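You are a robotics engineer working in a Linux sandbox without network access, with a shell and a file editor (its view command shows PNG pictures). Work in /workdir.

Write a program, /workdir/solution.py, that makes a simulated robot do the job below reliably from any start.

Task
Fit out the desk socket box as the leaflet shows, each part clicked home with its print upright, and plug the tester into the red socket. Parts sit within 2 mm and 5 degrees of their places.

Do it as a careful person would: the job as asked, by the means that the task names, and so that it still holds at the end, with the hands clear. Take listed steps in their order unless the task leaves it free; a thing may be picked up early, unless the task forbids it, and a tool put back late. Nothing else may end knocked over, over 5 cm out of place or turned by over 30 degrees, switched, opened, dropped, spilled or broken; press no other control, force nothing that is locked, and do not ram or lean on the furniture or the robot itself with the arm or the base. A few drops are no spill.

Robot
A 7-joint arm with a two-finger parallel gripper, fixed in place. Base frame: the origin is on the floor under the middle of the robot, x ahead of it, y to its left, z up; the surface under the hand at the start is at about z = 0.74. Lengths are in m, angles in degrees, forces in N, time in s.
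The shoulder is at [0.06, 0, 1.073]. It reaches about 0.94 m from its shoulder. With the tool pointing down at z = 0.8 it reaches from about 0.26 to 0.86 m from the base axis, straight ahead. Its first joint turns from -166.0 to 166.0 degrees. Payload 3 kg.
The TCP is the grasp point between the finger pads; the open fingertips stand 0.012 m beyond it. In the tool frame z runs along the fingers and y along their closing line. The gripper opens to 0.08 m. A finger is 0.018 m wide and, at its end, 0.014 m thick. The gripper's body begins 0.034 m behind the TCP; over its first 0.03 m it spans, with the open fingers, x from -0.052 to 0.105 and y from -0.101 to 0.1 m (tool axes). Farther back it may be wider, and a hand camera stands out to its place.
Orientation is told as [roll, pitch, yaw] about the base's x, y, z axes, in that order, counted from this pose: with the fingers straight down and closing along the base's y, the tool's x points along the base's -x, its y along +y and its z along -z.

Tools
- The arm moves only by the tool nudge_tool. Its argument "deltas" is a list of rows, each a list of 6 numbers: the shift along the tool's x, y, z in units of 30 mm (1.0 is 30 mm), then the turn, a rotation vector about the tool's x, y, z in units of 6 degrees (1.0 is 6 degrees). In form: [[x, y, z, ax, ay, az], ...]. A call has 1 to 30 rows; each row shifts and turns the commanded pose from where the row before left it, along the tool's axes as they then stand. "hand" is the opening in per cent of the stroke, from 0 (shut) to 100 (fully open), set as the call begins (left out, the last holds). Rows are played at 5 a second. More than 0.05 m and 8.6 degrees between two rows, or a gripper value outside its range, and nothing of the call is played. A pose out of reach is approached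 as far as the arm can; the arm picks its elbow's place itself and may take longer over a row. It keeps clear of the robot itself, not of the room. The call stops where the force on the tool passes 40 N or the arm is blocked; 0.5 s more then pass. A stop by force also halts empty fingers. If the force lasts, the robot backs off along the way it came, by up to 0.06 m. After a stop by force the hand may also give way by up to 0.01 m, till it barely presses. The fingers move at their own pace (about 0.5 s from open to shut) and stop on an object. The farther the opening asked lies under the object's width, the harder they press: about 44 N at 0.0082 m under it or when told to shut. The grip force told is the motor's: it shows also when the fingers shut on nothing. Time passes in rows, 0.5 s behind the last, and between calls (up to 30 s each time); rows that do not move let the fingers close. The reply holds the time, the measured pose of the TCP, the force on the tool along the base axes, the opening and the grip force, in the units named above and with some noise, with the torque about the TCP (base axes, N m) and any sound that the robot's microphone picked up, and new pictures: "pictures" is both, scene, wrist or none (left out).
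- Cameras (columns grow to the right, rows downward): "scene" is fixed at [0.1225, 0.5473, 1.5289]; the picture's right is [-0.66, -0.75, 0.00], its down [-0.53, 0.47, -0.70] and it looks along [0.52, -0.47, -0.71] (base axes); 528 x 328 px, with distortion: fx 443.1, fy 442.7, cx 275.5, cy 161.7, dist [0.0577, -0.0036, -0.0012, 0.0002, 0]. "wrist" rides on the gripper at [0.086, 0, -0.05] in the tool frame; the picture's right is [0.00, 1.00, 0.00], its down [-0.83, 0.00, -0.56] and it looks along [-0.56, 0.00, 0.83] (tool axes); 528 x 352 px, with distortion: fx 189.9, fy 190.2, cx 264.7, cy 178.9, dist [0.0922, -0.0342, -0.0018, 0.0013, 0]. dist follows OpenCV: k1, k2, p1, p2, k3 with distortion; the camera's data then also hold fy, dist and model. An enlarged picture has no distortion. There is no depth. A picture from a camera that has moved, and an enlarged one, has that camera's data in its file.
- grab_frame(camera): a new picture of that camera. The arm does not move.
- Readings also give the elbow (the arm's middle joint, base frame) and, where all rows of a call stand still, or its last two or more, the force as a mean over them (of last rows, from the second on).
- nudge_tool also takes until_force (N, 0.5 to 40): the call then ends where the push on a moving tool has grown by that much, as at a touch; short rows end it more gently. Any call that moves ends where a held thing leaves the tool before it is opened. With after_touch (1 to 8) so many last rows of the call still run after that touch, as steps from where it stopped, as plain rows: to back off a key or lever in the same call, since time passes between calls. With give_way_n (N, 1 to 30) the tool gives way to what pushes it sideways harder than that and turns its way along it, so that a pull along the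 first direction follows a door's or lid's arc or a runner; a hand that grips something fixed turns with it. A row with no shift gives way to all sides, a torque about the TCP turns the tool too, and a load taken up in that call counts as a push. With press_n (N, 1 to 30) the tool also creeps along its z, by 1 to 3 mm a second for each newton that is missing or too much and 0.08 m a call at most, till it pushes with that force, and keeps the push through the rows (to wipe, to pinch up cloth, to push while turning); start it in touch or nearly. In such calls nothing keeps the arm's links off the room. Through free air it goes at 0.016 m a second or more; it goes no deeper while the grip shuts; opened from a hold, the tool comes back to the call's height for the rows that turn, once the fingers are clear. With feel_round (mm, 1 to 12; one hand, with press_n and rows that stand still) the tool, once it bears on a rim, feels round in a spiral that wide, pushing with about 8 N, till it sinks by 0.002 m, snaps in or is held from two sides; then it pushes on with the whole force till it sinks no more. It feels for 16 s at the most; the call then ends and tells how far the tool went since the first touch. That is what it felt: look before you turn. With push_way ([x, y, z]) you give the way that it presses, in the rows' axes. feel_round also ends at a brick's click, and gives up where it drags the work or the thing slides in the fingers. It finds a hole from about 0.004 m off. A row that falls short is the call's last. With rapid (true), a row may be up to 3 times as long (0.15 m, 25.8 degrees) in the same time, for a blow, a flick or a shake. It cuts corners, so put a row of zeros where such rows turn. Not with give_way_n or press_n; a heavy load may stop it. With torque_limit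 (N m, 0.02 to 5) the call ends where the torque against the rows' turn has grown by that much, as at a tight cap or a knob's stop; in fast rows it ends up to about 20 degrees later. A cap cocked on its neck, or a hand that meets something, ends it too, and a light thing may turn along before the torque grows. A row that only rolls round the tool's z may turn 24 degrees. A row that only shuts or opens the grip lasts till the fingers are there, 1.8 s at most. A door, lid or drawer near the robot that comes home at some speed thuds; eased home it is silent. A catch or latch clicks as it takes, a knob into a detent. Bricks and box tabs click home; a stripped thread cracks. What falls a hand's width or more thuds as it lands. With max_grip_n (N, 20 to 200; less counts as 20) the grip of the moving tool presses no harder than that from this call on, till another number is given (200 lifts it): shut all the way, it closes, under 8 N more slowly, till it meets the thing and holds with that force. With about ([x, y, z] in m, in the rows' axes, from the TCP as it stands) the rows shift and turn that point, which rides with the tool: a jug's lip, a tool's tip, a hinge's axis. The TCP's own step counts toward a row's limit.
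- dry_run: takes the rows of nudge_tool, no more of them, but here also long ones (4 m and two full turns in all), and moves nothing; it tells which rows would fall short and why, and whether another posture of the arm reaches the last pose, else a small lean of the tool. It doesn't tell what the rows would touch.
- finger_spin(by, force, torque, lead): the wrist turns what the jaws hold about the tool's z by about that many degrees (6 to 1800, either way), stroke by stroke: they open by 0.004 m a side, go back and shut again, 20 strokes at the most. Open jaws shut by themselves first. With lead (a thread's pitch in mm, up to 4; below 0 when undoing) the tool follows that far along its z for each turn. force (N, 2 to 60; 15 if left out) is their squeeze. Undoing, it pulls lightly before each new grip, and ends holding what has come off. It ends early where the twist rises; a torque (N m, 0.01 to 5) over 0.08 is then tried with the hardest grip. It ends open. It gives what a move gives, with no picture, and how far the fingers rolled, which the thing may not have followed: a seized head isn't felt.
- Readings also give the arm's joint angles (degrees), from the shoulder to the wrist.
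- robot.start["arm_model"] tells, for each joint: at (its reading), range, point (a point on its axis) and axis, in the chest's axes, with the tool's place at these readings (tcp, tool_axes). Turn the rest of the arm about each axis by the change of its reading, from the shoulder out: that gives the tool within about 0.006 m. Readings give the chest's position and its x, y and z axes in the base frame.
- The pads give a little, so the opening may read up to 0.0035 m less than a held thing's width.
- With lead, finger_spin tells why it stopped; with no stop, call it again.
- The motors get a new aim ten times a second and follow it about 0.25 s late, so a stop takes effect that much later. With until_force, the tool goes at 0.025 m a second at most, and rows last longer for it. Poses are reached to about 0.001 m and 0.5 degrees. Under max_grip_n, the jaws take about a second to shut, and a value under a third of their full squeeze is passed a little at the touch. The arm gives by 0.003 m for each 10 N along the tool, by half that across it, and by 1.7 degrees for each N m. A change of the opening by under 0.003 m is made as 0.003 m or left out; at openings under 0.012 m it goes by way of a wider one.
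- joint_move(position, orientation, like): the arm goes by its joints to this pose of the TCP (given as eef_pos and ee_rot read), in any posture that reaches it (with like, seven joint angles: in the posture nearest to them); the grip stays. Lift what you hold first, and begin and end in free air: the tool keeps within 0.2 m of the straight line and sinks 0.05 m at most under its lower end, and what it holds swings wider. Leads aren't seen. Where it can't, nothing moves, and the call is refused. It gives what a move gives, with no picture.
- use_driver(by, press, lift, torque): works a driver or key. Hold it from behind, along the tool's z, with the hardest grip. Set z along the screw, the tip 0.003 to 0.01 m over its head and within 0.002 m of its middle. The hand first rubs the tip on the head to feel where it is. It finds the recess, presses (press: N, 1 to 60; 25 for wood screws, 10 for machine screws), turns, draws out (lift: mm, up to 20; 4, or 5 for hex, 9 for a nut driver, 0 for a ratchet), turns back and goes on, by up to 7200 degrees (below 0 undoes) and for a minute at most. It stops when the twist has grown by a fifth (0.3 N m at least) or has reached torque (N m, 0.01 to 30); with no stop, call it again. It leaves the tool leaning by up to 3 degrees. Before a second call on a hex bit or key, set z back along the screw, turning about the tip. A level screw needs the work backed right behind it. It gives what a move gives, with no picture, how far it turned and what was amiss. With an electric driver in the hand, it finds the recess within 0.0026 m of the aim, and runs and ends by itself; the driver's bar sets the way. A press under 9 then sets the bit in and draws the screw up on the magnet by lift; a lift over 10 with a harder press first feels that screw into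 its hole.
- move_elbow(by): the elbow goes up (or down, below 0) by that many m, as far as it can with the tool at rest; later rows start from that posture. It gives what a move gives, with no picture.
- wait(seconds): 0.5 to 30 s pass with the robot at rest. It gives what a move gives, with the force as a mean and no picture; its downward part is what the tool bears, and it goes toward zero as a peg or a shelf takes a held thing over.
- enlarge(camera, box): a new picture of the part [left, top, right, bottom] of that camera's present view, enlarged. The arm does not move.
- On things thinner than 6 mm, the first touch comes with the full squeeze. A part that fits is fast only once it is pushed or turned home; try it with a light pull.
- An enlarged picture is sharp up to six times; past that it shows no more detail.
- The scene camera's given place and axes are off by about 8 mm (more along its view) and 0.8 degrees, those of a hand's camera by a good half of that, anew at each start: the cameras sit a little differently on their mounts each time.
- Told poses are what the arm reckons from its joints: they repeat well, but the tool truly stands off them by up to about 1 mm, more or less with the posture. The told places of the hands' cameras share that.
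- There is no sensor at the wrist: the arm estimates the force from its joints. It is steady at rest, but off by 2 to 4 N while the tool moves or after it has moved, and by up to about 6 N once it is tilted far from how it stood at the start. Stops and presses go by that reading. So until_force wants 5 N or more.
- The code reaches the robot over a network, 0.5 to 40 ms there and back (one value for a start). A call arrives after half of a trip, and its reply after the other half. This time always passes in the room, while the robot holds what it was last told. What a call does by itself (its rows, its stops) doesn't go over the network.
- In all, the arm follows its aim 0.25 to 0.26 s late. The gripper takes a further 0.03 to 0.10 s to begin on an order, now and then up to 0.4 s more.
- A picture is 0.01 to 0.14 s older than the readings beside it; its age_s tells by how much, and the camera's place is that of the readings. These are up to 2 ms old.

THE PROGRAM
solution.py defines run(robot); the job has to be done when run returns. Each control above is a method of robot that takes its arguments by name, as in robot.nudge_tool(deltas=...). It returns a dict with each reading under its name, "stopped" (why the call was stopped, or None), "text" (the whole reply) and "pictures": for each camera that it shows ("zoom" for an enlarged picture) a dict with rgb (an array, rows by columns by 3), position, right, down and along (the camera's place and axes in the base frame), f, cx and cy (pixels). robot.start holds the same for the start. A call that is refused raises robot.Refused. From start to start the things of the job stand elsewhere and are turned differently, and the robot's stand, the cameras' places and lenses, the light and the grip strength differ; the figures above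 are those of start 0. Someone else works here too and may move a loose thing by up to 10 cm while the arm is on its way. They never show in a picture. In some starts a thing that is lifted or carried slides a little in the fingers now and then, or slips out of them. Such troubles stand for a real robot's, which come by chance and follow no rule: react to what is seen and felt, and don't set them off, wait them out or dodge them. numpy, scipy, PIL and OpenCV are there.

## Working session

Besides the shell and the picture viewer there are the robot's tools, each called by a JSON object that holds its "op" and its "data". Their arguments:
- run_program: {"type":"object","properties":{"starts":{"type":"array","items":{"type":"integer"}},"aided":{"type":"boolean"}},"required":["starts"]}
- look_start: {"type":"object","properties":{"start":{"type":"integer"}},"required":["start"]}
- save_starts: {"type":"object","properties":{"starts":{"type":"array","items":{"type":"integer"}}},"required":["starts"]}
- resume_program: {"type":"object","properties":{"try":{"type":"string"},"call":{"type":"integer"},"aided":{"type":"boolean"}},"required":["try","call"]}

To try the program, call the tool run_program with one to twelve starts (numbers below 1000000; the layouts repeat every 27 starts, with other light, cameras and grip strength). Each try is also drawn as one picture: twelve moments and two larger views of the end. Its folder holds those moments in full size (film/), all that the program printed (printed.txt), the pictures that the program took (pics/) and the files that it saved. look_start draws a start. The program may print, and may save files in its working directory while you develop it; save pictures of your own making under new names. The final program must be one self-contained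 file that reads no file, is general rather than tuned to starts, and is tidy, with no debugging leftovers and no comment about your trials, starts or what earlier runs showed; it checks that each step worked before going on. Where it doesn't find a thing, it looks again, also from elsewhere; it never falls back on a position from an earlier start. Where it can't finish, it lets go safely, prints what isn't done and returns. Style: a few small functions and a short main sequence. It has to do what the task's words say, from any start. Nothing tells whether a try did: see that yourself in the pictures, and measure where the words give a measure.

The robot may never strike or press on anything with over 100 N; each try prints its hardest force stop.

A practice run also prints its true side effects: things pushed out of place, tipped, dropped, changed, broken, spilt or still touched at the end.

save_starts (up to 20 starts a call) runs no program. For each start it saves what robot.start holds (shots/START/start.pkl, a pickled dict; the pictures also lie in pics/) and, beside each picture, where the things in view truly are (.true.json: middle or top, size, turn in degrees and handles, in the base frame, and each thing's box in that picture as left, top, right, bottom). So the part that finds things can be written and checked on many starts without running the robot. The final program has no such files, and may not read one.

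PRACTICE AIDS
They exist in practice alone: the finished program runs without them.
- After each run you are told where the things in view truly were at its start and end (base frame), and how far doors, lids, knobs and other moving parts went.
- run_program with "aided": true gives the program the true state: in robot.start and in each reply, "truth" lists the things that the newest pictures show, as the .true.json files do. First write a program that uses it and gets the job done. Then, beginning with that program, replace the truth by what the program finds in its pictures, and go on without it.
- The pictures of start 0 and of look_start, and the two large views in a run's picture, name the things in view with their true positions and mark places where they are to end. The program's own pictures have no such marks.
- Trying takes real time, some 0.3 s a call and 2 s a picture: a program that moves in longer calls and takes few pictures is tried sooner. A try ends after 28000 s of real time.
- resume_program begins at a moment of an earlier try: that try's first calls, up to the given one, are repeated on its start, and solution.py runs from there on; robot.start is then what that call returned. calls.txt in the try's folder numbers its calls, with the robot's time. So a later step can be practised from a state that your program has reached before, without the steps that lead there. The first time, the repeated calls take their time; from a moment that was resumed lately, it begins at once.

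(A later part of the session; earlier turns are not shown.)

```bash
cd /workdir; cat src/30_eye.py src/40_things.py
```

```text
# ---------------------------------------------------------------- pictures

COLOURS = dict(desk=(109, 130, 109), white=(188, 184, 174), red=(152, 50, 46), cream=(200, 189, 165),
               grey=(141, 140, 140), black=(54, 55, 54), yellow=(208, 175, 45), blue=(60, 88, 156),
               orange=(216, 130, 56), wood=(189, 158, 122), metal=(177, 176, 173), paper=(163, 153, 141))
HOLE, INK, ROCKER = 0.22, (24, 24, 24), (45, 115, 68)
DESK_TONES = [(114, 130, 114), (109, 130, 109), (103, 130, 104), (97, 130, 99)]
DESK_GLOW = np.array([0.95, 1.05, 0.95])


def with_glare(rgb):
    return [rgb + share * (rgb.max() - rgb) for share in ((0, 0.2, 0.35) if np.ptp(rgb) > 90 else (0, 0.2))]


def camera_pose(picture):
    axes = np.c_[picture['right'], picture['down'], picture['along']]
    return pose(Rotation.from_matrix(axes).as_matrix(), picture['position'])


def sample(image, uv):
    """The image's values at pixel places uv (any shape, 2)."""
    flat = np.resize(np.clip(uv, -1, 1e4).astype(np.float32), (uv.size // 2048 + 1, 1024, 2))
    values = cv2.remap(image, flat, None, cv2.INTER_LINEAR, borderMode=cv2.BORDER_REPLICATE)
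    return values.reshape((-1,) + image.shape[2:])[:uv.size // 2].reshape(uv.shape[:-1] + image.shape[2:])


def finger_solids(tool, width):
    pieces = [((0, 7, 2), (9.5, 8, 10.5)), ((0, 14, -22), (13, 13, 15))]
    return [(tool @ shift((np.array(middle) * MM + width / 2 * Y) * [1, side, 1]), np.array(half) * MM)
            for middle, half in pieces for side in (-1, 1)]


def solids_of(things, but=None):
    """The things that have been found, each as a pose and a half size."""
    return [(thing.pose, thing.half) for thing in things if thing is not but and thing.pose is not None]


class View:
    """One enlarged picture of the wrist camera, with the fingers as they then stood."""

    def __init__(self, eye, picture):
        self.eye, self.tool, self.fingers = eye, eye.arm.tool, finger_solids(eye.arm.tool, eye.arm.width)
        self.told = camera_pose(picture)
        self.f, self.centre = picture['f'], np.array([picture['cx'], picture['cy']]) - 0.5
        self.image = cv2.GaussianBlur(picture['rgb'].astype(np.float32), (0, 0), 0.6)
        self.size = np.array(self.image.shape[1::-1])
        self.likenesses = {}

    @property
    def camera(self):
        return self.told @ self.eye.correction

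    def pixels(self, points):
        """Where points of the camera's own frame are seen."""
        return points[..., :2] / np.maximum(points[..., 2:], 0.005) * self.f + self.centre

    def project(self, points):
        return self.pixels(carry(inverse(self.camera), points))

    def pixel_size(self, point):
        return np.linalg.norm(point - self.camera[:3, 3]) / self.f

    def shows(self, points, clear_of=()):
        """Which points lie in the picture, and outside the outlines of these solids."""
        uv = self.project(points)
        inside = ((uv > 3) & (uv < self.size - 4)).all(-1)
        if clear_of:
            mask = np.zeros(self.size[::-1], np.float32)
            for T, half in clear_of:
                cv2.fillConvexPoly(mask, cv2.convexHull(self.project(carry(T, SIGNS * half)).astype(np.int32)), 1)
            inside &= sample(mask, uv) < 0.5
        return inside

    def likeness(self, colour):
        """From 0 to 1 at each pixel: how well a top face of this colour explains it, against all else."""
        if not self.likenesses:
            pixels = (self.image * self.eye.balance).reshape(-1, 3).T
            power = (pixels ** 2).sum(0) + 1.2e-4 * (pixels.sum(0) + 150) ** 2

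            def misfit(looks, dimmest, brightest):
                looks = np.float32(looks)
                dot, square = looks @ pixels, (looks ** 2).sum(1, keepdims=True)
                light = np.clip(dot / square, dimmest, brightest)
                return (power - light * (2 * dot - light * square)).min(0)

            misfits = {name: misfit(with_glare(np.array(rgb)), 0.55, 1.5) for name, rgb in COLOURS.items()}
            misfits['desk'] = misfit(DESK_TONES, 0.42, 1.6)
            misfits['black'] = np.minimum(misfits['black'], misfit([ROCKER], 0.55, 1.5))
            best = np.min([*misfits.values(), misfit(DESK_GLOW * [*COLOURS.values()], 0.15, 0.5)], 0)
            self.likenesses = {name: (best / value).reshape(self.size[::-1]) for name, value in misfits.items()}
        return self.likenesses[colour]

    def bare(self):
        """From 0 to 1 at each pixel: whether it is green, and no darker than what lies round it."""
        red, green, blue = cv2.split(cv2.GaussianBlur(self.image * self.eye.balance, (0, 0), 0.8))
        lit = green > 0.7 * cv2.medianBlur(np.uint8(green.clip(0, 255)), 31)
        return np.clip(((2 * green - red - blue) / (2 * green + 10) - 0.07) / 0.04, 0, 1) * lit


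class Eye:
    """The wrist camera. correction is how it truly sits, as seen from its told place."""

    def __init__(self, robot, arm, desk):
        self.robot, self.arm, self.desk = robot, arm, desk
        self.lens = robot.start['pictures']['wrist']
        self.size = np.array(self.lens['rgb'].shape[1::-1])
        self.mount = inverse(arm.tool) @ camera_pose(self.lens)
        self.correction, self.balance = np.eye(4), np.ones(3, np.float32)

    def enlarge(self, low, high):
        reply = self.robot.enlarge(camera='wrist', box=[int(v) for v in (*low, *high)])
        return View(self, reply['pictures']['zoom'])

    def wide(self):
        return self.enlarge((0, 0), self.size)

    def look(self, points):
        """A picture that these points just fit into."""
        q = carry(inverse(self.arm.tool @ self.mount @ self.correction), points)
        xy = np.clip(q[:, :2] / np.maximum(q[:, 2:], 0.02), -1.3, 1.3)
        square, (k1, k2) = (xy ** 2).sum(1, keepdims=True), self.lens['dist'][:2]
        uv = xy * (1 + k1 * square + k2 * square ** 2) * self.lens['f'] + [self.lens['cx'], self.lens['cy']]
        size = self.size * np.clip((np.ptp(uv, axis=0) / self.size).max(), 0.17, 1)
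        low = np.clip((uv.min(0) + uv.max(0) - size) / 2, 0, self.size - size)
        return self.enlarge(low, low + size)

    def balance_on_desk(self, view):
        pixels = view.image.reshape(-1, 3)
        green = pixels[(pixels[:, 1] > 1.12 * pixels[:, 0]) & (pixels[:, 1] > pixels[:, 2])]
        if len(green) > len(pixels) / 20:
            self.balance = np.float32(COLOURS['desk'] / np.percentile(green, 70, axis=0))

    def tool_pose(self, attitude, point, distance, above_centre=12.0):
        """The tool's pose from which the point is seen, so many degrees above the picture's centre."""
        camera = attitude @ self.mount
        ray = (camera @ turn(X, above_centre))[..., :3, 2]
        return shift(point - distance * ray - camera[..., :3, 3]) @ attitude


# ---------------------------------------------------------------- the things (sizes in mm)

WIDE, NARROW = 18 * MM, 8 * MM


# A piece of a thing to shut the fingers on, so far along its x. With a skew, they turn the thing as they shut.
Handle = collections.namedtuple('Handle', 'x half play skew', defaults=(0,))
BEZEL_RAILS = [Handle(x * MM, np.array([32, 29, 6]) * MM, WIDE) for x in (-90, -45, 45, 90)]
BEZEL_BARS = [Handle(x * MM, np.array([half, 32, 6]) * MM, NARROW)
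              for x, half in ((0, 29.8), (-99.3, 22.8), (-53.2, 29.9), (41.8, 18.5), (114.5, 7.5))]


def rectangle(x, y, width, height):
    return np.array([[-1, -1], [1, -1], [1, 1], [-1, 1]]) * [width / 2, height / 2] + [x, y]


def disc(x, y, radius, sides=12):
    angles = np.linspace(0, 2 * np.pi, sides, endpoint=False)
    return radius * np.c_[np.cos(angles), np.sin(angles)] + [x, y]


def stack(*levels):
    """The corners of a solid, from its outlines at some heights."""
    return np.vstack([np.c_[outline, np.full(len(outline), z)] for outline, z in levels])


def chamfered(size, inset, rise):
    x, y, z = size
    full = rectangle(0, 0, x, y)
    return stack((full, z / 2), (full, rise - z / 2), (rectangle(0, 0, x - 2 * inset, y - 2 * inset), -z / 2))


def rounded(size, radius):
    octant = unit(grid([0, 1], [0, 1], [0, 1])[1:]) * radius + np.array(size) / 2 - radius
    return (SIGNS[:, None] * octant).reshape(-1, 3)


def within(outline, points):
    sides, offsets = np.roll(outline, -1, 0) - outline, points[:, None, :2] - outline
    return (sides[:, 0] * offsets[..., 1] > sides[:, 1] * offsets[..., 0]).all(1)


def solid_edges(corners):
    """Each edge of a convex solid, with the normals of the faces that meet there."""
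    hull = ConvexHull(corners)
    for face, neighbours in enumerate(hull.neighbors):
        for k, other in enumerate(neighbours):
            normals = hull.equations[[face, other], :3]
            if face < other and normals[0] @ normals[1] < 0.999:
                yield (*corners[np.delete(hull.simplices[face], k)], *normals)


class Mark:
    """A print or a hole in a thing's top. Its colour is one of its own, a shade of the thing's, or none."""

    def __init__(self, outline, colour=None, rise=0.0, sharp=True):
        self.outline, self.colour, self.rise, self.sharp = outline, colour, rise, sharp


class Thing:
    """A block with its print on top (z), reading upright along y, and its pose once it is found."""

    def __init__(self, name, size, colour, marks=(), body=None, pins=(), dark_foot=False):
        self.name, self.colour, self.marks, self.dark_foot = name, colour, marks, dark_foot
        self.half = np.array(size) / 2 * MM
        self.corners = np.vstack([SIGNS * size / 2, *pins]) * MM
        self.pose, self.trail, self.fitted, self.misses = None, [], [], 0
        self.pins = PIN_LENGTH * MM if pins else 0
        self.long = bool(size[0] > 200)
        self.handle = Handle(0, self.half, WIDE)
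        skewed_handles = [self.handle._replace(skew=skew) for skew in (-20, 20)]
        self.spare_handles = BEZEL_RAILS + BEZEL_BARS if self.long else skewed_handles
        self.attitudes = [Q for Q in QUARTER_TURNS if Q[2, 2] > 0 or not (self.long or colour == 'wood')]
        self.lookalikes = [Q for Q in self.attitudes if abs(abs(Q[:3, :3]) @ size - size).max() < 4.5]
        self.lay_edges(size, [SIGNS * size / 2 if body is None else body, *pins])
        self.lay_skin(np.array(size, float))

    def marks_on(self, side):
        """The marks of the top (1), of the bottom (-1) or of another face (0). Windows go right through."""
        return [mark for mark in self.marks if side > 0 or side < 0 and mark.colour is None]

    def lay_edges(self, size, solids):
        edges = [edge for solid in solids for edge in solid_edges(solid)]
        for side in (1, -1):
            for mark in self.marks_on(side):
                loop = stack((mark.outline, side * size[2] / 2 + mark.rise))
                edges += [(a, b, side * Z, side * Z) for a, b in zip(loop, np.roll(loop, -1, 0)) if mark.sharp]
        rows, spacing = [], np.sqrt(max(size)) / 2
        for a, b, *normals in edges:
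            count = int(np.linalg.norm(b - a) / spacing + 0.65)
            rows += [((a + (b - a) * (k + 0.5) / count) * MM, unit(b - a), *normals) for k in range(count)]
        self.edges = np.array(rows)

    def lay_skin(self, size):
        """Points all over the faces in a mixed order, with their colours."""
        self.faces, body = [], np.array(COLOURS[self.colour], float)
        self.spacing, inset = np.sqrt(size[0] * size[1]) / 40, min(1.5, size.max() / 32)
        for normal in np.vstack([np.eye(3), -np.eye(3)]):
            ticks = [[n * s / 2] if n else np.linspace(inset - s / 2, s / 2 - inset, int(s / self.spacing) + 1)
                     for n, s in zip(normal, size)]
            points = np.random.default_rng(0).permutation(grid(*ticks))
            colours = np.tile(body, (len(points), 1))
            if self.dark_foot:
                colours[points[:, 2] < 0] = (73, 75, 78)
            for mark in self.marks_on(normal[2]):
                inside = within(mark.outline, points)
                colours[inside] = mark.colour * body if np.isscalar(mark.colour) else mark.colour or np.nan
                points[inside, 2] = size[2] / 2 + mark.rise
            known = ~np.isnan(colours[:, 0])
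            self.faces.append((normal, points[known] * MM, colours[known]))

    def handles(self, T):
        """Where the thing is best taken at T. Only by its bars can the bezel be turned over."""
        return [self.handle, BEZEL_BARS[0]] if self.long and not upright(T) else [self.handle]

    def lose(self):
        if self.pose is not None:
            self.trail.append(self.pose[:3, 3])
        self.pose = None

    def outline(self, T, margin):
        return carry(T, SIGNS * (abs(self.corners).max(0) + margin))

    def meets(self, points, margin):
        """Whether any point of each row lies within margin of the thing. Its windows are free."""
        inside = (abs(points) < self.half + margin).all(-1)
        for low, high in (mark.outline[::2] * MM for mark in self.marks_on(-1)):
            inside &= ((points[..., :2] < low + margin) | (points[..., :2] > high - margin)).any(-1)
        return inside.any(-1)

    def foot(self, T):
        return carry(T, self.corners)[:, 2].min()

    def resting(self, T, floor):
        """T, lifted or lowered until the thing stands on that height."""
        return raised(T, floor - self.foot(T))


BAYS = dict(switch=(-95.1, 23.3), white=(-53.1, 46), red=(0.0, 46), charger=(41.8, 23.4), data=(83.7, 46))
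JACK_HOLES = dict(yellow=(-11.2, 3.0), blue=(11.2, 3.0))
PIN_PLACES, PIN_LENGTH = (-9.5, 9.5), 19


def make_module(name, width, colour, marks, dark_foot=False):
    size = (width, 45, 42)
    return Thing(name, size, colour, marks, chamfered(size, 1.3, 1.9), dark_foot=dark_foot)


def make_jack(colour):
    size = (14.5, 16.5, 30.5)
    marks = [Mark(rectangle(0, 1.6, 11.4, 8), (40, 40, 40)), Mark(rectangle(0, -4, 5.6, 3.1), (40, 40, 40)),
             Mark(rectangle(0, 3.85, 8.8, 3.5), (108, 92, 56), sharp=False)]
    return Thing(colour + ' jack', size, colour, marks, chamfered(size, 1, 1.5))


def make_things():
    holes = [Mark(disc(x, 0, 2.7), HOLE) for x in PIN_PLACES]
    pins = [stack((disc(x, 0, 2.4, 8), -18), (disc(x, 0, 2.4, 8), -34), (disc(x, 0, 1.2, 8), -18 - PIN_LENGTH))
            for x in PIN_PLACES]
    light = (190, 200, 190)
    return dict(
        box=Thing('box', (244, 58, 40), 'metal', [Mark(rectangle(x, 0, w, 46)) for x, w in BAYS.values()]),
        block=Thing('wooden block', (54, 44, 26), 'wood', [Mark(disc(x, 0, 3.05), HOLE) for x in PIN_PLACES]),
        leaflet=Thing('leaflet', (422, 302, 3), 'paper'),
        bezel=Thing('bezel', (244, 58, 12), 'black', [Mark(rectangle(x, 0, w + 0.8, 46.6)) for x, w in BAYS.values()]),
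        white=make_module('white socket', 45, 'white', holes, dark_foot=True),
        red=make_module('red socket', 45, 'red', holes, dark_foot=True),
        data=make_module('data module', 45, 'cream',
                         [Mark(rectangle(x, y, 15.1, 17.4), 0.28) for x, y in JACK_HOLES.values()]
                         + [Mark(rectangle(0, -14, 22, 6), 0.72, sharp=False)]),
        charger=make_module('charger', 22.3, 'grey',
                            [Mark(rectangle(0, 10, 14, 5.7), (20, 25, 40)), Mark(rectangle(0, -2.7, 8.8, 3.5), INK),
                             Mark(rectangle(0, -13.5, 15, 5), 0.62, sharp=False)]),
        switch=make_module('switch', 22.3, 'black',
                           [Mark(rectangle(0, 0, 15.5, 30), ROCKER, 2), Mark(rectangle(0, 7.75, 2, 7.5), light, 2),
                            Mark(disc(0, -7.5, 3.5), light, 2), Mark(disc(0, -7.5, 2.2), ROCKER, 2, sharp=False)]),
        yellow=make_jack('yellow'),
        blue=make_jack('blue'),
        tester=Thing('tester', (38, 34, 36), 'orange',
                     [Mark(rectangle(0, 0, 28, 24), (40, 42, 44), 0.15),
                      Mark(rectangle(0, -6.25, 20, 5.5), (100, 100, 100), sharp=False),
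                      *(Mark(disc(x, 5, 2.3), (95, 42, 40), sharp=False) for x in (-8, 0, 8))],
                     rounded((38, 34, 36), 4.8), pins))
```

```bash
cd /workdir; cat src/50_fit.py src/55_tumble.py src/60_desk.py
```

```text
# ---------------------------------------------------------------- fitting models to pictures

def slack(shifts, turns, axes=np.eye(3)):
    """How firmly a fit holds to its first guess: the leeway in mm and degrees along these axes."""
    return np.kron(np.eye(2), axes.T) / np.r_[np.multiply(shifts, MM), np.radians(turns)][:, None]


FLAT = slack([30, 30, 0.5], [0.1, 0.1, 30])
FREE = slack([30, 30, 15], [20, 20, 30])
MOUNT = slack([4, 4, 4], [0.6, 0.6, 0.6])


def unhidden(origin, points, solids):
    """Which points are seen from origin past the solids, given as (pose, half size)."""
    back, halves = inverse(np.array([T for T, _ in solids])), np.array([half for _, half in solids])[:, None]
    start = carry(back, origin[None])
    way = carry(back, points) - start + 1e-9
    middle, spread = -start / way, halves / abs(way)
    enter, leave = (middle - spread).max(2), (middle + spread).min(2)
    return ~((enter < leave) & (enter < 1) & (leave > 0)).any(0)


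def seen(view, thing, T, points):
    """Which of these points of the thing at T the view shows."""
    origin, reach = view.camera[:3, 3], np.linalg.norm(thing.corners, axis=1).max()
    ray, solids = unit(T[:3, 3] - origin), [(T, np.maximum(thing.half - 2.2 * MM, 0))]
    for other, half in view.fingers + solids_of(view.eye.desk.things, thing):
        offset = other[:3, 3] - origin
        if offset @ offset - (offset @ ray) ** 2 < (reach + np.sqrt(half @ half)) ** 2:
            solids.append((other, half))
    return view.shows(points) & unhidden(origin, points, solids)


class Edges:
    """The points of a thing's edges that a view shows, and where the picture has edges near them."""

    def __init__(self, view, thing, T, place):
        self.view, T = view, T @ shift(place)
        points = carry(T, thing.edges[:, 0])
        normals = thing.edges[:, 2:] @ T[:3, :3].T
        facing = (normals * unit(view.camera[:3, 3] - points)[:, None]).sum(2)
        crease = (normals[:, 0] * normals[:, 1]).sum(1)
        drawn = (facing.min(1) < 0) | (crease < 0.5) | (crease > 0.999) & (facing[:, 0] > 0.2)
        self.model = thing.edges[(facing.max(1) > 0) & drawn & seen(view, thing, T, points)]
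        self.model[:, 0] += place
        self.pixel = view.pixel_size(T[:3, 3])

    def drawn(self, T):
        """The points in the picture, with the directions along and across their edges."""
        points = carry(T, self.model[:, 0])
        uv = self.view.project(points)
        along = unit(self.view.project(points + self.model[:, 1] @ T[:3, :3].T * MM) - uv)
        return uv, along, along[:, ::-1] * [-1, 1]

    def contrast(self, T, offsets, span):
        """For each offset of the thing, how much contrast lies across its edges."""
        step = self.drawn(T)[2] * max(span / self.pixel, 0.8)
        uv = self.view.project(carry(T, self.model[:, 0]) + offsets[:, None])
        jump = np.linalg.norm(sample(self.view.image, uv + step) - sample(self.view.image, uv - step), axis=2)
        return (jump / (jump + 25)).sum(1)

    def match(self, T, reach):
        view, (uv, along, self.across) = self.view, self.drawn(T)
        self.reach = max(reach / self.pixel, 2.0)
        steps = np.arange(-np.ceil(self.reach) - 2, self.reach + 2.1, 0.5 if self.reach < 8 else 1.0)
        lines = uv[:, None] + steps[:, None] * self.across[:, None]
        profile = sample(view.image, lines + np.array([-1.5, 0, 1.5])[:, None, None, None] * along[:, None]).mean(0)
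        slope = np.linalg.norm(profile[:, 2:] - profile[:, :-2], axis=2) / (steps[2] - steps[0])
        before, peak, after = slope[:, :-2], slope[:, 1:-1], slope[:, 2:]
        places = steps[2:-2] + (steps[1] - steps[0]) / 2 * (before - after) / np.minimum(before - 2 * peak + after, -1e-6)
        merit = ((peak >= after) & (peak > before) & (peak > 2.2)) * np.sqrt(np.minimum(peak, 25))
        merit *= np.exp(-(steps[2:-2] / self.reach) ** 2 * 1.5)
        self.found = merit.max(1) > 0
        self.offset = places[np.arange(len(uv)), merit.argmax(1)] * self.found
        self.target = uv + self.offset[:, None] * self.across

    def equations(self, T, tolerance):
        """Weighted misfits, and how they change with the thing's pose and the camera's."""
        camera, points = self.view.camera, carry(T, self.model[:, 0])
        q = carry(inverse(camera), points)
        misfit = ((self.target - self.view.pixels(q)) * self.across).sum(1)
        g = np.c_[self.across, -(self.across * q[:, :2]).sum(1) / q[:, 2]] * self.view.f / q[:, 2:]
        outer = g @ camera[:3, :3].T
        noise = max(np.hypot(0.4, 0.15 * MM / self.pixel), self.reach / 5) * tolerance
        weight = self.found / np.sqrt((noise ** 2 + misfit ** 2) * (1 + len(q) / 40))
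        return np.c_[outer, np.cross(points - T[:3, 3], outer), -g, -np.cross(q, g), misfit] * weight[:, None]

    def support(self, T):
        self.match(T, 0.8 * MM)
        return self.found / (1 + (self.offset / np.hypot(0.7, 0.5 * MM / self.pixel)) ** 4)


def edges_in(views, thing, T):
    """The edges that the views show of a thing at T, and of the parts that are fitted into it."""
    sets = [Edges(view, part, T, place) for view in views for part, place in [(thing, np.zeros(3)), *thing.fitted]]
    return [edges for edges in sets if len(edges.model)]


def improved(T, guess, stiffness, sets, eye=None, tolerance=1.0):
    """One least-squares step for a pose and, given the eye, for that eye's correction too."""
    count, rows = 6, [edges.equations(T, tolerance) for edges in sets]
    rows.append(np.c_[stiffness, np.zeros((6, 6)), -stiffness @ step_between(guess, T)])
    if eye:
        count = 12
        rows.append(np.c_[np.zeros((6, 6)), MOUNT, -MOUNT @ step_between(np.eye(4), eye.correction)])
    rows = np.vstack(rows)
    step = np.linalg.solve(rows[:, :count].T @ rows[:, :count], rows[:, :count].T @ rows[:, 12])
    if eye:
        eye.correction = eye.correction @ moved(np.eye(4), step[6:])
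    return moved(T, step[:6])


def slide(thing, T, views, reach, axes=(X, Y)):
    """T, shifted along two axes by up to reach to where the thing's edges meet the most contrast."""
    ticks = np.linspace(-reach, reach, 21)
    offsets = grid(ticks, ticks) @ axes
    contrast = sum(edges.contrast(T, offsets, reach / 12) for edges in edges_in(views, thing, T))
    return shift(offsets[np.argmax((contrast + 1) * (1 - 0.1 * (offsets ** 2).sum(1) / reach ** 2))]) @ T


def refine(thing, guess, views, stiffness, reach=3 * MM, start=None):
    """The pose near guess at which the thing's edges lie on the pictures' edges."""
    T = guess if start is None else start
    for k, radius in enumerate(np.geomspace(reach, MM, 5)):
        if k in (0, 2):
            sets = edges_in(views, thing, T)
        for edges in sets:
            edges.match(T, radius)
        for _ in range(3):
            T = improved(T, guess, stiffness, sets)
    return T


def calibrate(thing, views):
    """Correct the camera's mount so that all views agree on the thing's pose."""
    guess = T = thing.pose
    sets = []
    for view in views:
        alone = refine(thing, slide(thing, guess, [view], 8 * MM), [view], slack([30, 30, 3], [1, 1, 5]))
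        for edges in edges_in([view], thing, alone):
            edges.match(alone, MM)
            sets.append(edges)
    for tolerance in np.geomspace(10, 1, 15):
        T = improved(T, guess, slack([30, 30, 2], [0.1, 0.1, 30]), sets, views[0].eye, tolerance)
    thing.pose = T


def skin_match(thing, T, views):
    """From 0 to 1: how well the faces show the thing's colour and print, each in its own light."""
    total, weight = 0.0, 1e-9
    for view, (normal, points, colours) in itertools.product(views, thing.faces):
        normal, middle = T[:3, :3] @ normal, carry(T, normal[None] * thing.half)[0]
        facing, pixel = normal @ unit(view.camera[:3, 3] - middle), view.pixel_size(middle)
        if facing < 0.15:
            continue
        share = min(1, facing * (thing.spacing * MM / pixel) ** 2)
        points = carry(T, points[:int(len(points) * share) + 1])
        shown = np.flatnonzero(seen(view, thing, T, points))
        if len(shown) > 5:
            uv, colours = view.project(points[shown]), colours[shown]
            found, plain = sample(view.image, uv) * view.eye.balance, (colours == COLOURS[thing.colour]).all(1)
            lit = max(normal[2], 0) * (gap(T, view.tool)[0] > 0.035)
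            light = np.clip(np.median(found.sum(1) / colours.sum(1)), 0.2 + 0.35 * lit, 1.6)
            error = np.log((found + 25) / (light * colours + 25))
            error -= np.clip(np.median(error, axis=0), -0.4, 0.4)
            match = 1 / (1 + ((error - 0.6 * error.mean(1, keepdims=True)) ** 2).sum(1) / 0.2 ** 2)
            hue = sample(view.likeness(thing.colour), uv)[plain].mean() if plain.any() and lit > 0.7 else 0.8
            area = facing / share / pixel
            total, weight = total + area * match.sum() * (0.3 + 0.7 * hue), weight + area * len(shown)
    return total / weight


def in_sight(thing, view):
    """Whether the view shows enough of the thing's place to tell if it is there."""
    return sum(len(edges.model) for edges in edges_in([view], thing, thing.pose)) > len(thing.edges) / (6 if thing.long else 4)


def edge_match(thing, T, views):
    """From 0 to 1: the share of the thing's edges that the pictures bear out."""
    sets = edges_in(views, thing, T)
    return sum(edges.support(T).sum() for edges in sets) / (sum(len(edges.model) for edges in sets) + 3)


def quality(thing, T, views):
    """From 0 to 1: how well the thing at T explains the pictures."""
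    return edge_match(thing, T, views) ** 0.5 * skin_match(thing, T, views) ** 0.5


def print_match(thing, T, views):
    """Above 0 if the views show the print as it would be at T, below 0 if they show that it is not there."""
    _, points, colours = thing.faces[2]
    points, evidence = carry(T, points), []
    for view in views:
        facing, shown = T[:3, 2] @ unit(view.camera[:3, 3] - points.mean(0)), seen(view, thing, T, points)
        if facing > 0.15 and shown.mean() > 0.5:
            drawn, found = np.log(colours[shown] + 20), np.log(sample(view.image, view.project(points[shown])) + 5)
            drawn, found = drawn - drawn.mean(0), found - found.mean(0)
            correlation = (drawn * found).mean() / np.sqrt((drawn.var() + 1e-6) * (found.var() + 0.05 ** 2))
            evidence.append((correlation - 0.2) * min(1, facing / 0.5))
    return max(evidence, key=abs, default=0)


def better(*fits):
    """The best of some pairs of a quality and a pose."""
    return max(fits, key=lambda fit: fit[0], default=(0.0, None))


def best_of(thing, poses, views):
    return better(*((quality(thing, T, views), T) for T in poses))


def right_way_round(thing, T, views, stiffness=FLAT):
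    """The quality and pose of the best among the attitudes that have about the same outline as T."""
    poses = [T @ Q if stiffness is FREE else thing.resting(T @ Q, thing.foot(T)) for Q in thing.lookalikes]
    fits = [best_of(thing, [refine(thing, T, views, stiffness, 4 * MM)], views) for T in poses]
    return max(fits, key=lambda fit: fit[0] * (1 + 0.7 * print_match(thing, fit[1], views)))


def colour_map(view, thing, places, floor, top):
    """How much each place seems covered by the thing, with its top at that height, and whether the view tells."""
    like = view.likeness(thing.colour)
    low, high = (np.c_[places, np.full(len(places), z)] for z in (floor, top))
    covered = 1 - 0.6 * sample(view.likeness('desk'), view.project(low))
    screens = view.fingers + solids_of(other for other in view.eye.desk.things if other.colour == 'paper')
    return sample(like, view.project(high)) * covered, view.shows(high, screens)


def footprint_kernel(thing, half, yaw, cell):
    count = int((np.hypot(*half[:2]) + 8 * MM) / cell)
    ticks = np.arange(-count, count + 1) * cell
    local = abs(grid(ticks, ticks) @ turn(Z, yaw)[:2, :2])
    outside = (local - half[:2]).max(1)
    inner = np.clip(0.5 - outside / cell, 0, 1)
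    ring = (1 - inner) * (outside < 7 * MM)
    if thing.marks_on(-1):
        inner *= outside > -6 * MM
    return (inner / inner.sum() - ring / ring.sum()).reshape(len(ticks), -1).astype(np.float32)


def footprints(thing, views, centre, radius, floor, count):
    """The likeliest poses of a thing that rests on the floor height, by its colour alone."""
    cell, yaws = (3 * MM, np.arange(0, 180, 2.5)) if thing.long else (2 * MM, np.arange(0, 180, 11.25))
    ticks = np.arange(-radius - thing.half.max(), radius + thing.half.max(), cell)
    places, peaks = grid(ticks, ticks) + centre[:2], []
    free = np.ones(len(places), bool)
    for T, half in views[0].eye.desk.obstacles(thing):
        free &= (abs(carry(inverse(T), np.c_[places, np.full(len(places), floor + 6 * MM)])) > half + 2 * MM).any(1)
    for attitude in {abs(Q[2, :3]).argmax(): Q for Q in thing.attitudes}.values():
        half = abs(attitude[:3, :3]) @ thing.half
        top = floor + 2 * half[2]
        maps = [colour_map(view, thing, places, floor, top) for view in views]
        filled = sum(like * shown for like, shown in maps) / np.maximum(sum(shown for _, shown in maps), 1)
        filled = (filled * free).reshape(len(ticks), -1).astype(np.float32)
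        if not thing.long and thing.colour != 'black':
            filled = cv2.morphologyEx(filled, cv2.MORPH_CLOSE, cv2.getStructuringElement(cv2.MORPH_ELLIPSE, (11, 11)))
        scores = np.array([cv2.filter2D(filled, -1, footprint_kernel(thing, half, yaw, cell)).ravel() for yaw in yaws])
        best = scores.max(0)
        for _ in range(count):
            k = best.argmax()
            peaks.append((best[k], shift([*places[k], floor + half[2]]) @ turn(Z, yaws[scores[:, k].argmax()]) @ attitude))
            best[np.linalg.norm(places - places[k], axis=1) < 0.02] = -1
    return [T for score, T in sorted(peaks, key=lambda peak: -peak[0])[:count] if score > 0.1]


def search(thing, views, centre, radius, floor):
    """The quality and pose of the thing, if it rests on the floor height within radius of centre."""
    fits = []
    for T in footprints(thing, views, centre, radius, floor, 3 if thing.long else 5):
        near = sorted(views, key=lambda view: view.pixel_size(T[:3, 3]) / (view.shows(thing.outline(T, 0)).mean() + 0.01))[:2]
        for start in [T, T @ turn(Z, 180)] if thing.long else [T]:
            start = slide(thing, start, near, (18 if thing.long else 6) * MM)
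            fits.append((*best_of(thing, [refine(thing, start, near, FLAT)], near), near))
    fits.sort(key=lambda fit: -fit[0])
    return better(*(right_way_round(thing, T, near) for score, T, near in fits[:2] if score > 0.7 * fits[0][0]))


def leaning_pose(leaflet, box, view):
    """The quality and pose of the leaflet, which leans back from a line on the desk behind the box."""
    x, y, yaw = grid(np.arange(-0.3, 0.3, 0.012), np.arange(0.1, 0.4, 0.008), np.arange(-24, 25, 3)).T
    feet = box.pose @ shift(np.c_[x, y, np.full(len(x), -box.half[2])]) @ turn(Z, yaw)
    poses, rim, score = feet @ turn(X, 60) @ shift(leaflet.half[1] * Y), leaflet.edges[::7, 0] * [1, 1, 0], 0
    for side in (-1, 1):
        points = carry(poses, rim * (1 + side * 7 * MM / leaflet.half))
        paper = sample(view.likeness('paper') - view.likeness('desk'), view.project(points))
        score -= side * (paper * view.shows(points, view.fingers)).sum(1)
    T = refine(leaflet, poses[score.argmax()], [view], FLAT, 10 * MM)
    return edge_match(leaflet, T, [view]), T


def rough_match(thing, poses, views, span):
    """For many poses at once: how well edges lie within span of the thing's, with its colour between them."""
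    sides = np.vstack([np.roll(grid([-1, 1], [-1, 1], np.linspace(-0.8, 0.8, 5)), k, 1) for k in range(3)])
    points, along = sides * thing.half, abs(sides) < 1
    flesh = thing.faces[2][1][:30] * np.c_[np.full((30, 2), 0.9), np.linspace(-0.9, 0.9, 30)]
    desk, score = views[0].eye.desk, 0
    for view in views:
        local = inverse(view.camera) @ poses
        facing = ((inverse(local)[:, None, :3, 3] - points) * sides > 0) & ~along
        weight = np.array([0, 1, 0.4])[facing.sum(2)]
        uv = view.pixels(carry(local, points))
        step = unit(view.pixels(carry(local, points + along * MM)) - uv)[..., ::-1] * [-1, 1]
        step *= max(span / view.pixel_size(poses[0, :3, 3]), 1)
        jump = np.linalg.norm(sample(view.image, uv + step) - sample(view.image, uv - step), axis=2)
        colour = sample(view.likeness(thing.colour) - view.bare, view.pixels(carry(local, flesh)))
        score += (weight * jump / (jump + 25)).sum(1) / weight.sum(1) + 0.3 * colour.mean(1)
    inside = desk.distances(carry(poses, flesh), thing) <= 0
    return score / len(views) - 0.4 * inside.any(0).mean(1)


def scattered(thing, poses, total, shifts, sweep):
    """Round each pose a row of random ones, itself the first. Their turns move the thing's corners by about sweep."""
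    steps = np.random.default_rng(len(poses)).normal(size=(len(poses), total // len(poses), 6))
    steps[:, 0] = 0
    radii = np.hypot(np.roll(thing.half, 1), np.roll(thing.half, 2))
    return poses[:, None] @ moved(np.eye(4), steps * np.r_[np.full(3, shifts), sweep / radii])


def distinct(thing, poses, count):
    """The first few poses that differ in their outlines."""
    kept = []
    for T, corners in zip(poses, carry(poses, SIGNS * thing.half)):
        if all(np.linalg.norm(corners[:, None] - other, axis=2).min(1).max() > 5 * MM for _, other in kept):
            kept.append((T, corners))
    return [T for T, _ in kept[:count]]


def tumbled(thing, views, centre, radius):
    """The quality and pose of a thing that lies on others or leans on them, by a random search in all attitudes."""
    floors = views[0].eye.desk.height + np.array([0, 20, 40, 55]) * MM
    seeds = [T for floor in floors for T in footprints(thing, views, centre, radius, floor, 3)]
    if not seeds:
        return 0.0, None
    poses = scattered(thing, np.array(seeds), 20000, 8 * MM, 30 * MM).reshape(-1, 4, 4)
    scores = rough_match(thing, poses, views, 4 * MM)
    for span, keep in ((3, 200), (2.5, 120), (2, 60), (1.5, 40), (1, 30), (1, 20)):
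        tries = scattered(thing, poses[np.argsort(-scores)[:keep]], 4000, span * MM, 1.4 * span * MM)
        scores = rough_match(thing, tries.reshape(-1, 4, 4), views, span * MM).reshape(keep, -1)
        poses, scores = tries[np.arange(keep), scores.argmax(1)], scores.max(1)
    return better(*(right_way_round(thing, T, views, FREE) for T in distinct(thing, poses[np.argsort(-scores)], 3)))


# ---------------------------------------------------------------- room on the desk

def body_points():
    """Points on the underside of the gripper's body, its side box and its camera, in the tool's frame."""
    pieces = [([(-22, -34), (0, -34), (22, -34), *grid([-32, 32], [-50, -72, -95])], np.linspace(-103, 103, 17)),
              ([(-40, -43), (-52, -43), (-52, -61), (-52, -80)], (-17, 0, 17)),
              ([(97, -49), (107, -66), (78, -62), (88, -80), (55, -76)], (-22, 0, 22))]
    return np.array([(x, y, z) for section, across in pieces for x, z in section for y in across]) * MM


def finger_points(width, across=(0, 0.5, 1)):
    """Points in the fingers at this opening, at some shares of their thickness from the pads."""
    x, y, z, side = grid([-1, 0, 1], across, [12, 5, -2, -9, -17, -25, -34], [-1, 1]).T
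    root = np.clip((4 - z) / 38, 0, 1)
    return np.c_[x * (9 + 3 * root), side * (y * (14 + 12 * root) + width / 2 / MM), z] * MM


BODY = body_points()
ARM_RADIUS = 0.06


class Desk:
    """The desk's height, the things on it, and a map of where it is bare (above 0) or cluttered (below)."""
    CELL = 3 * MM
    TICKS = np.arange(-270, 271) * CELL

    def __init__(self, things):
        self.things, self.height, self.frame, self.walls = things, DESK_GUESS, np.eye(4), []
        self.bare = np.zeros((len(self.TICKS),) * 2, np.float32)

    def settle_on(self, box):
        self.frame = raised(box.pose, -box.half[2])
        self.height = self.frame[2, 3]

    def note(self, view):
        points = carry(self.frame, grid(self.TICKS, self.TICKS, [2 * MM]))
        shown = view.shows(points, view.fingers + [(T, half + 4 * MM) for T, half in solids_of(self.things)])
        bare = sample(view.bare, view.project(points[shown]))
        self.bare.ravel()[shown] = self.bare.ravel()[shown] / 2 + bare - 0.5

    def bareness(self, points):
        local = (points - self.frame[:3, 3]) @ self.frame[:3, :3]
        return sample(self.bare, (local[..., 1::-1] - self.TICKS[0]) / self.CELL)

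    def find_walls(self):
        """A wall may stand wherever the desk is not seen to go on, but for the robot's side."""
        self.walls = []
        for axis, side in ((0, -1), (0, 1), (1, 1)):
            bare, cluttered = (self.bare > 0.2).sum(1 - axis), (self.bare < -0.2).sum(1 - axis)
            extent = (side * self.TICKS)[(bare > 15) & (bare > cluttered)].max(initial=0.3)
            self.walls.append((self.frame @ shift(np.eye(3)[axis] * side * (extent + 1)), np.ones(3)))

    def obstacles(self, but):
        """The solids to keep clear of. The leaflet counts with the space behind it."""
        solids = list(self.walls)
        for thing in self.things:
            if thing is not but and thing.pose is not None:
                low, high = thing.corners.min(0), thing.corners.max(0)
                if thing.name == 'leaflet':
                    low, high = low - [0.01, 0, 0.15], high + [0.01, 0.01, 0.003]
                if thing.name == 'box':
                    low, high = low - 4 * MM * X, high + 4 * MM * X
                solids.append((thing.pose @ shift((low + high) / 2), (high - low) / 2))
        return solids

    def distances(self, points, but=None):
        """From each point to the desk's top and to each obstacle near by, along a new first axis."""
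        result, flat = [points[..., 2] - self.height], points.reshape(-1, 3)
        middle, spread = flat.mean(0), np.linalg.norm(np.ptp(flat, axis=0)) / 2 + 0.1
        for T, half in self.obstacles(but):
            if np.linalg.norm(T[:3, 3] - middle) < spread + np.linalg.norm(half):
                beyond = np.maximum(abs((points - T[:3, 3]) @ T[:3, :3]) - half, 0)
                result.append(np.sqrt((beyond ** 2).sum(-1)))
        return np.array(result)

    def crowding(self, tools, span, opening, thing):
        """For each tool pose, a cost that grows as the hand, shut or open, nears anything but the thing it is for."""
        fingers = carry(tools, np.vstack([finger_points(span - MM, [0]), finger_points(opening)]))
        room = self.distances(fingers, thing).min(-1)
        body = self.distances(carry(tools, BODY), thing).min(-1) - 3 * MM
        cost = np.exp(-room / (3 * MM)).sum(0) + 2 * np.exp(-body / (8 * MM)).sum(0)
        on_clutter = ((self.bareness(fingers) < -0.2) & (fingers[..., 2] < self.height + 9 * MM)).any(1)
        blocked = (room[0] < 1.5 * MM) | (room[1:] < 1.2 * MM).any(0) | (body < 3 * MM).any(0)
        return np.where(blocked, np.inf, cost + 4 * on_clutter)
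```

```bash
cd /workdir; cat src/70_plan.py src/80_cell.py
```

```text
# ---------------------------------------------------------------- planning a move of one part

PAD = grid(np.linspace(-7.5, 7.5, 5), [0], np.linspace(-6.5, 10.5, 6)) * MM
TILTS = (-40, -30, -20, -10, 0, 10, 20, 25, 30, 35, 40, 45, 50, 60)
Plan = collections.namedtuple('Plan', 'cost grip span opening goal skew', defaults=(None, 0))


class Goal(collections.namedtuple('Goal', 'seat host entry cost', defaults=(None, 0, 0))):
    """A pose for a part: on the desk, or in the frame of a host that it goes into by the depth entry."""

    @property
    def pose(self):
        return self.host.pose @ self.seat if self.host else self.seat


def levelled(T):
    """The four quarter turns that bring a frame's z nearest to upright."""
    return QUARTER_TURNS[np.argsort(-(T @ QUARTER_TURNS)[:, 2, 2], kind='stable')[:4]]


def skewed(T, angle):
    return moved(T, np.r_[0, 0, 0, np.radians(angle) * Z])


def tilt_of(tool):
    return np.degrees(np.arctan2(tool[..., 2, 0], -tool[..., 2, 2]))


def way_out(thing, tool):
    """How the fingers leave a thing: lengthwise from the bezel's windows, else as steeply as their pads allow."""
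    return -tool[:3, 2] if thing and thing.long else unit(Z - tool[2, 1] * tool[:3, 1])


def grasps(thing, T, handle):
    """For each attitude of the hand to a thing at T, a plan with a choice of grips: tool poses in its frame."""
    faces = [Q for Q in QUARTER_TURNS if Q[2, 2] and (T @ Q)[2, 2] > -0.3] if thing.long else levelled(T)
    for Q, tilt in itertools.product(faces, TILTS):
        half, frame = handle.half @ abs(Q[:3, :3]), shift(handle.x * X) @ Q
        span, along = 2 * half[1], np.linspace(-1, 1, 7) * min(half[0] * 0.75, 15 * MM)
        places = grid(along, [0], half[2] + np.arange(-12, 8, 1.5) * MM)
        grips = shift(places) @ hand_turn(0, tilt)
        overlap = (np.clip((half - abs(carry(grips, PAD))) / (3 * MM) + 0.5, 0, 1)).prod(2).mean(1)
        fits = (overlap > 0.15) & ~thing.meets(carry(frame @ grips, BODY), 5 * MM)
        fits &= ~thing.meets(carry(frame @ grips, finger_points(span + handle.play)), 2 * MM)
        costs = 2.5 * (1 - np.minimum(overlap / 0.8, 1)) ** 2 + (places[:, 0] / 0.025) ** 2 + (tilt / 60) ** 2
        costs += 3 * abs(Q[2, 1]) + abs(handle.skew) / 10 + abs(handle.x) / 0.06
        if fits.any() and span < 0.062:
            yield Plan(costs[fits], frame @ grips[fits], span, span + handle.play, skew=handle.skew)


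def cheapest_first(picks):
    return sorted((pick for pick in picks if np.isfinite(pick.cost.min())), key=lambda pick: pick.cost.min())


class Planner:
    """Chooses how to take a part, and where to put it next."""

    def __init__(self, kinematics, desk):
        self.kinematics, self.desk, self.failures = kinematics, desk, []

    def strain(self, tool, thing):
        """The cost of the arm's posture at this tool pose and above it, and of having failed there before."""
        posture, low = self.kinematics.solve(tool)
        if posture is None:
            return np.inf
        above, high = self.kinematics.solve(shift(0.07 * way_out(thing, tool)) @ tool, posture)
        room = self.desk.distances(self.kinematics.forward(posture[None])[1][0], thing).min() - ARM_RADIUS
        if above is None or abs(above - posture).max() > 50 or room < 0.008:
            return np.inf
        failures = sum(np.less(gap(tool, failed), (0.02, 12)).all() for failed in self.failures)
        return (low + high) / 4 + np.exp(-room / 0.02) + 0.7 * failures ** 2

    def picks(self, thing, T, handles):
        """The ways to take the thing at T by these handles, cheapest first."""
        found = []
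        for pick in (pick for handle in handles for pick in grasps(thing, T, handle)):
            tools = skewed(T, pick.skew) @ pick.grip
            for opening, extra in ((pick.opening, 0), (pick.span + NARROW, 0.5)):
                total = pick.cost + extra + self.desk.crowding(tools, pick.span, opening, thing)
                if total.min() < 4 or pick.skew or opening <= pick.span + NARROW:
                    break
            if np.isfinite(total.min()):
                found.append(pick._replace(cost=total + self.strain(tools[total.argmin()], thing), opening=opening))
        return cheapest_first(found)

    def best(self, thing, picks, goals, tilts=(-50, 60)):
        """The cheapest plan that takes the thing to one of the goals, or None."""
        best = Plan(np.inf, None, 0, 0)
        for pick, goal in sorted(itertools.product(picks, goals), key=lambda pair: pair[0].cost.min() + pair[1].cost):
            if pick.cost.min() + goal.cost >= best.cost:
                break
            tools = goal.pose @ pick.grip
            if tilts[0] - 1 <= tilt_of(tools[0]) <= tilts[1] + 1 and abs(tools[0, 2, 1]) < 0.5:
                total = pick.cost + goal.cost + self.desk.crowding(tools, pick.span, pick.span + NARROW, thing)
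                k = total.argmin()
                if total[k] < best.cost:
                    plan = pick._replace(cost=total[k] + self.strain(tools[k], thing), grip=pick.grip[k], goal=goal)
                    best = plan if plan.cost < best.cost else best
        return best if best.goal else None

    def stands(self, thing, T, block):
        """Goals on the block, if it is free, with the thing a quarter turn nearer to upright. Pins go into its holes."""
        if self.desk.distances(carry(block.pose, (block.half[2] + 0.02) * Z[None]), thing).min() < 0.015:
            return []
        if upside_down(T):
            return [Goal(thing.resting(turn(Z, yaw) @ turn(axis, 90), block.half[2]), block)
                    for yaw in range(0, 360, 30) for axis in (X, Y)]
        return [Goal(raised(turn(Z, yaw), block.half[2] + thing.half[2]), block, thing.pins)
                for yaw in range(0, 360, 180 if thing.pins else 30)]

    def spots(self, thing, T):
        """Goals on bare desk, in easy reach, at which the thing rests on the same side as at T."""
        side, goals = inverse(levelled(T)[0]), []
        radii, angles = grid(np.arange(0.42, 0.71, 0.04), np.arange(-60, 105, 4)).T
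        places = self.kinematics.shoulder * [1, 1, 0] + radii[:, None] * turn(Z, angles)[:, :3, 0]
        half = abs(side[:3, :3]) @ thing.half
        patch = grid(*(np.linspace(-h - 0.025, h + 0.025, int(h / 0.004) + 9) for h in half[:2]), [0])
        for yaw in range(0, 360, 30):
            flat = shift(places + self.desk.height * Z) @ turn(Z, yaw)
            fits = (self.desk.bareness(carry(flat, patch)) > 0.2).all(1)
            if fits.any():
                room = self.desk.distances(carry(flat[fits], patch[::3]), thing)[1:].min((0, 2), initial=1)
                costs = 4 * np.exp(-room / 0.03) + 2 * np.linalg.norm(places[fits, :2] - T[:2, 3], axis=1)
                costs += ((radii[fits] - 0.58) / 0.1) ** 2
                goals += [Goal(thing.resting(flat[fits][k] @ side, self.desk.height), cost=costs[k])
                          for k in np.argsort(costs)[:3] if room[k] > 0]
        return goals

    def onward(self, thing, T, picks, homes, block):
        """A plan that fits the thing if it is upright at T, or else turns it up: the bezel on the desk."""
        if upright(T):
            return self.best(thing, picks, homes, (-10, 20))
        if thing.long:
            return self.best(thing, picks, self.spots(thing, shift(T[:3, 3]) @ turn(X, 90 * upside_down(T))))
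        return self.best(thing, picks, self.stands(thing, T, block), (0 if thing.pins and not upside_down(T) else -50, 60))

    def next_move(self, thing, homes, block):
        """The plan for the thing as it lies. Where it lies badly, it is first moved to a better spot."""
        picks = self.picks(thing, thing.pose, thing.handles(thing.pose))
        direct = self.onward(thing, thing.pose, picks, homes, block)
        if direct and direct.cost < 6:
            return direct
        if not picks or picks[0].cost.min() > 4:
            picks = cheapest_first(picks + self.picks(thing, thing.pose, thing.spare_handles))
        spots = self.spots(thing, thing.pose)
        for _ in range(12):
            aside = self.best(thing, picks[:4], spots)
            if not aside:
                break
            T = aside.goal.pose
            then = self.onward(thing, T, self.picks(thing, T, thing.handles(T)), homes, block)
            if then and then.cost < min(6.5, direct.cost - 1.5 if direct else np.inf):
                return aside
            spots = [spot for spot in spots if gap(spot.pose, T)[1] > 1]
        if not direct:
            raise Setback(f'there is no way to take the {thing.name}')
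        return direct


# ---------------------------------------------------------------- getting about

class Cell:
    """The robot at its desk."""

    def __init__(self, robot):
        self.things = make_things()
        self.arm = Arm(robot)
        self.desk = Desk(self.things.values())
        self.eye = Eye(robot, self.arm, self.desk)
        self.kinematics = self.arm.kinematics
        self.planner = Planner(self.kinematics, self.desk)
        self.held, self.grip, self.origin = None, None, None
        self.fixed = [self.things['box'], self.things['leaflet']]
        scene = camera_pose(robot.start['pictures']['scene'])
        self.work_bearing = bearing(scene[:3, 3] - scene[:3, 2] * (scene[2, 3] - DESK_GUESS) / scene[2, 2]
                                    - self.kinematics.shoulder)

    def loose(self):
        return [thing for thing in self.things.values() if thing not in self.fixed and thing is not self.held]

    def hand_points(self):
        load = [carry(inverse(self.grip), self.held.corners)] if self.held else []
        return np.vstack([BODY, finger_points(self.arm.width), *load])

    def hand_room(self, tools):
        """The least distance of the hand and its load from anything, at each tool pose."""
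        return self.desk.distances(carry(tools, self.hand_points()), self.held).min((0, 2))

    def room(self, postures):
        """The least distance of the arm, the hand and its load from anything, at each posture."""
        tools, balls = self.kinematics.forward(postures)
        return np.minimum(self.hand_room(tools), self.desk.distances(balls, self.held).min((0, 2)) - ARM_RADIUS)

    def aloft(self, tool, height):
        return raised(tool, max(0, self.desk.height + height - carry(tool, self.hand_points())[:, 2].min()))

    def drawn_in(self, tool):
        angle = bearing(tool[:3, 3] - self.kinematics.shoulder)
        place = self.kinematics.shoulder * [1, 1, 0] + 0.5 * turn(Z, angle)[:3, 0] + (self.desk.height + 0.25) * Z
        return shift(place) @ hand_turn(bearing(tool[:3, 1]) - 90)


def swing_is_clear(cell, start, end):
    postures = np.linspace(start, end, 24)
    path = cell.kinematics.forward(postures)[0][:, :3, 3]
    stray = np.linalg.norm(path - np.linspace(path[0], path[-1], 24), axis=1).max()
    room = cell.room(postures)
    return stray < 0.19 and path[:, 2].min() > min(path[[0, -1], 2]) - 0.04 and room.min() > min(0.022, *room[[0, -1]] - MM)


def route(cell, target, detour, height):
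    """Poses and postures that lead from above the hand to above the target. None unless all is clear."""
    here, solve = cell.arm.aim, cell.kinematics.solve
    start, end = cell.aloft(here, height), cell.aloft(target, height)
    between = [[], [cell.drawn_in(moved(start, step_between(start, end) / 2))],
               [cell.drawn_in(start), cell.drawn_in(end)]][detour]
    postures = [solve(start, cell.arm.posture)[0], *(solve(T)[0] for T in between), solve(end, solve(target)[0])[0]]
    if not detour and postures[0] is None:
        start, postures[0] = here, cell.arm.posture
    if all(q is not None for q in postures) and all(swing_is_clear(cell, *pair) for pair in zip(postures, postures[1:])):
        return list(zip([start, *between, end], postures))
    return None


def reach(cell, target):
    """Up, across and down to the target. False if there is no way."""
    arm = cell.arm

    def straight(T, pace):
        return gap(arm.aim, T)[0] < MM or arm.glide(T, pace)

    for detour, height in itertools.product((0, 1, 2), (0.085, 0.12, 0.17)):
        way = route(cell, target, detour, height)
        if way:
            if straight(way[0][0], 0.025) and all(arm.swing(T, q) for T, q in way[1:]) and straight(target, 0.01):
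                return True
            require(not arm.stopped, f'the arm was stopped: {arm.stopped}')
    return False


def travel(cell, target):
    require(reach(cell, target), 'there is no clear way for the arm')


def reach_any(cell, tools, costs):
    """Go to the tool pose that costs least, counting the arm's strain and its way. False if none is in reach."""
    choices = []
    for tool, cost in zip(tools, costs):
        posture, strain = cell.kinematics.solve(tool) if np.isfinite(cost) else (None, cost)
        if posture is not None and cell.room(posture[None])[0] > 0.03:
            choices.append((cost + strain / 2 + abs(posture - cell.arm.posture).max() / 250, tool))
    return any(reach(cell, tool) for _, tool in sorted(choices, key=lambda choice: choice[0])[:4])
```

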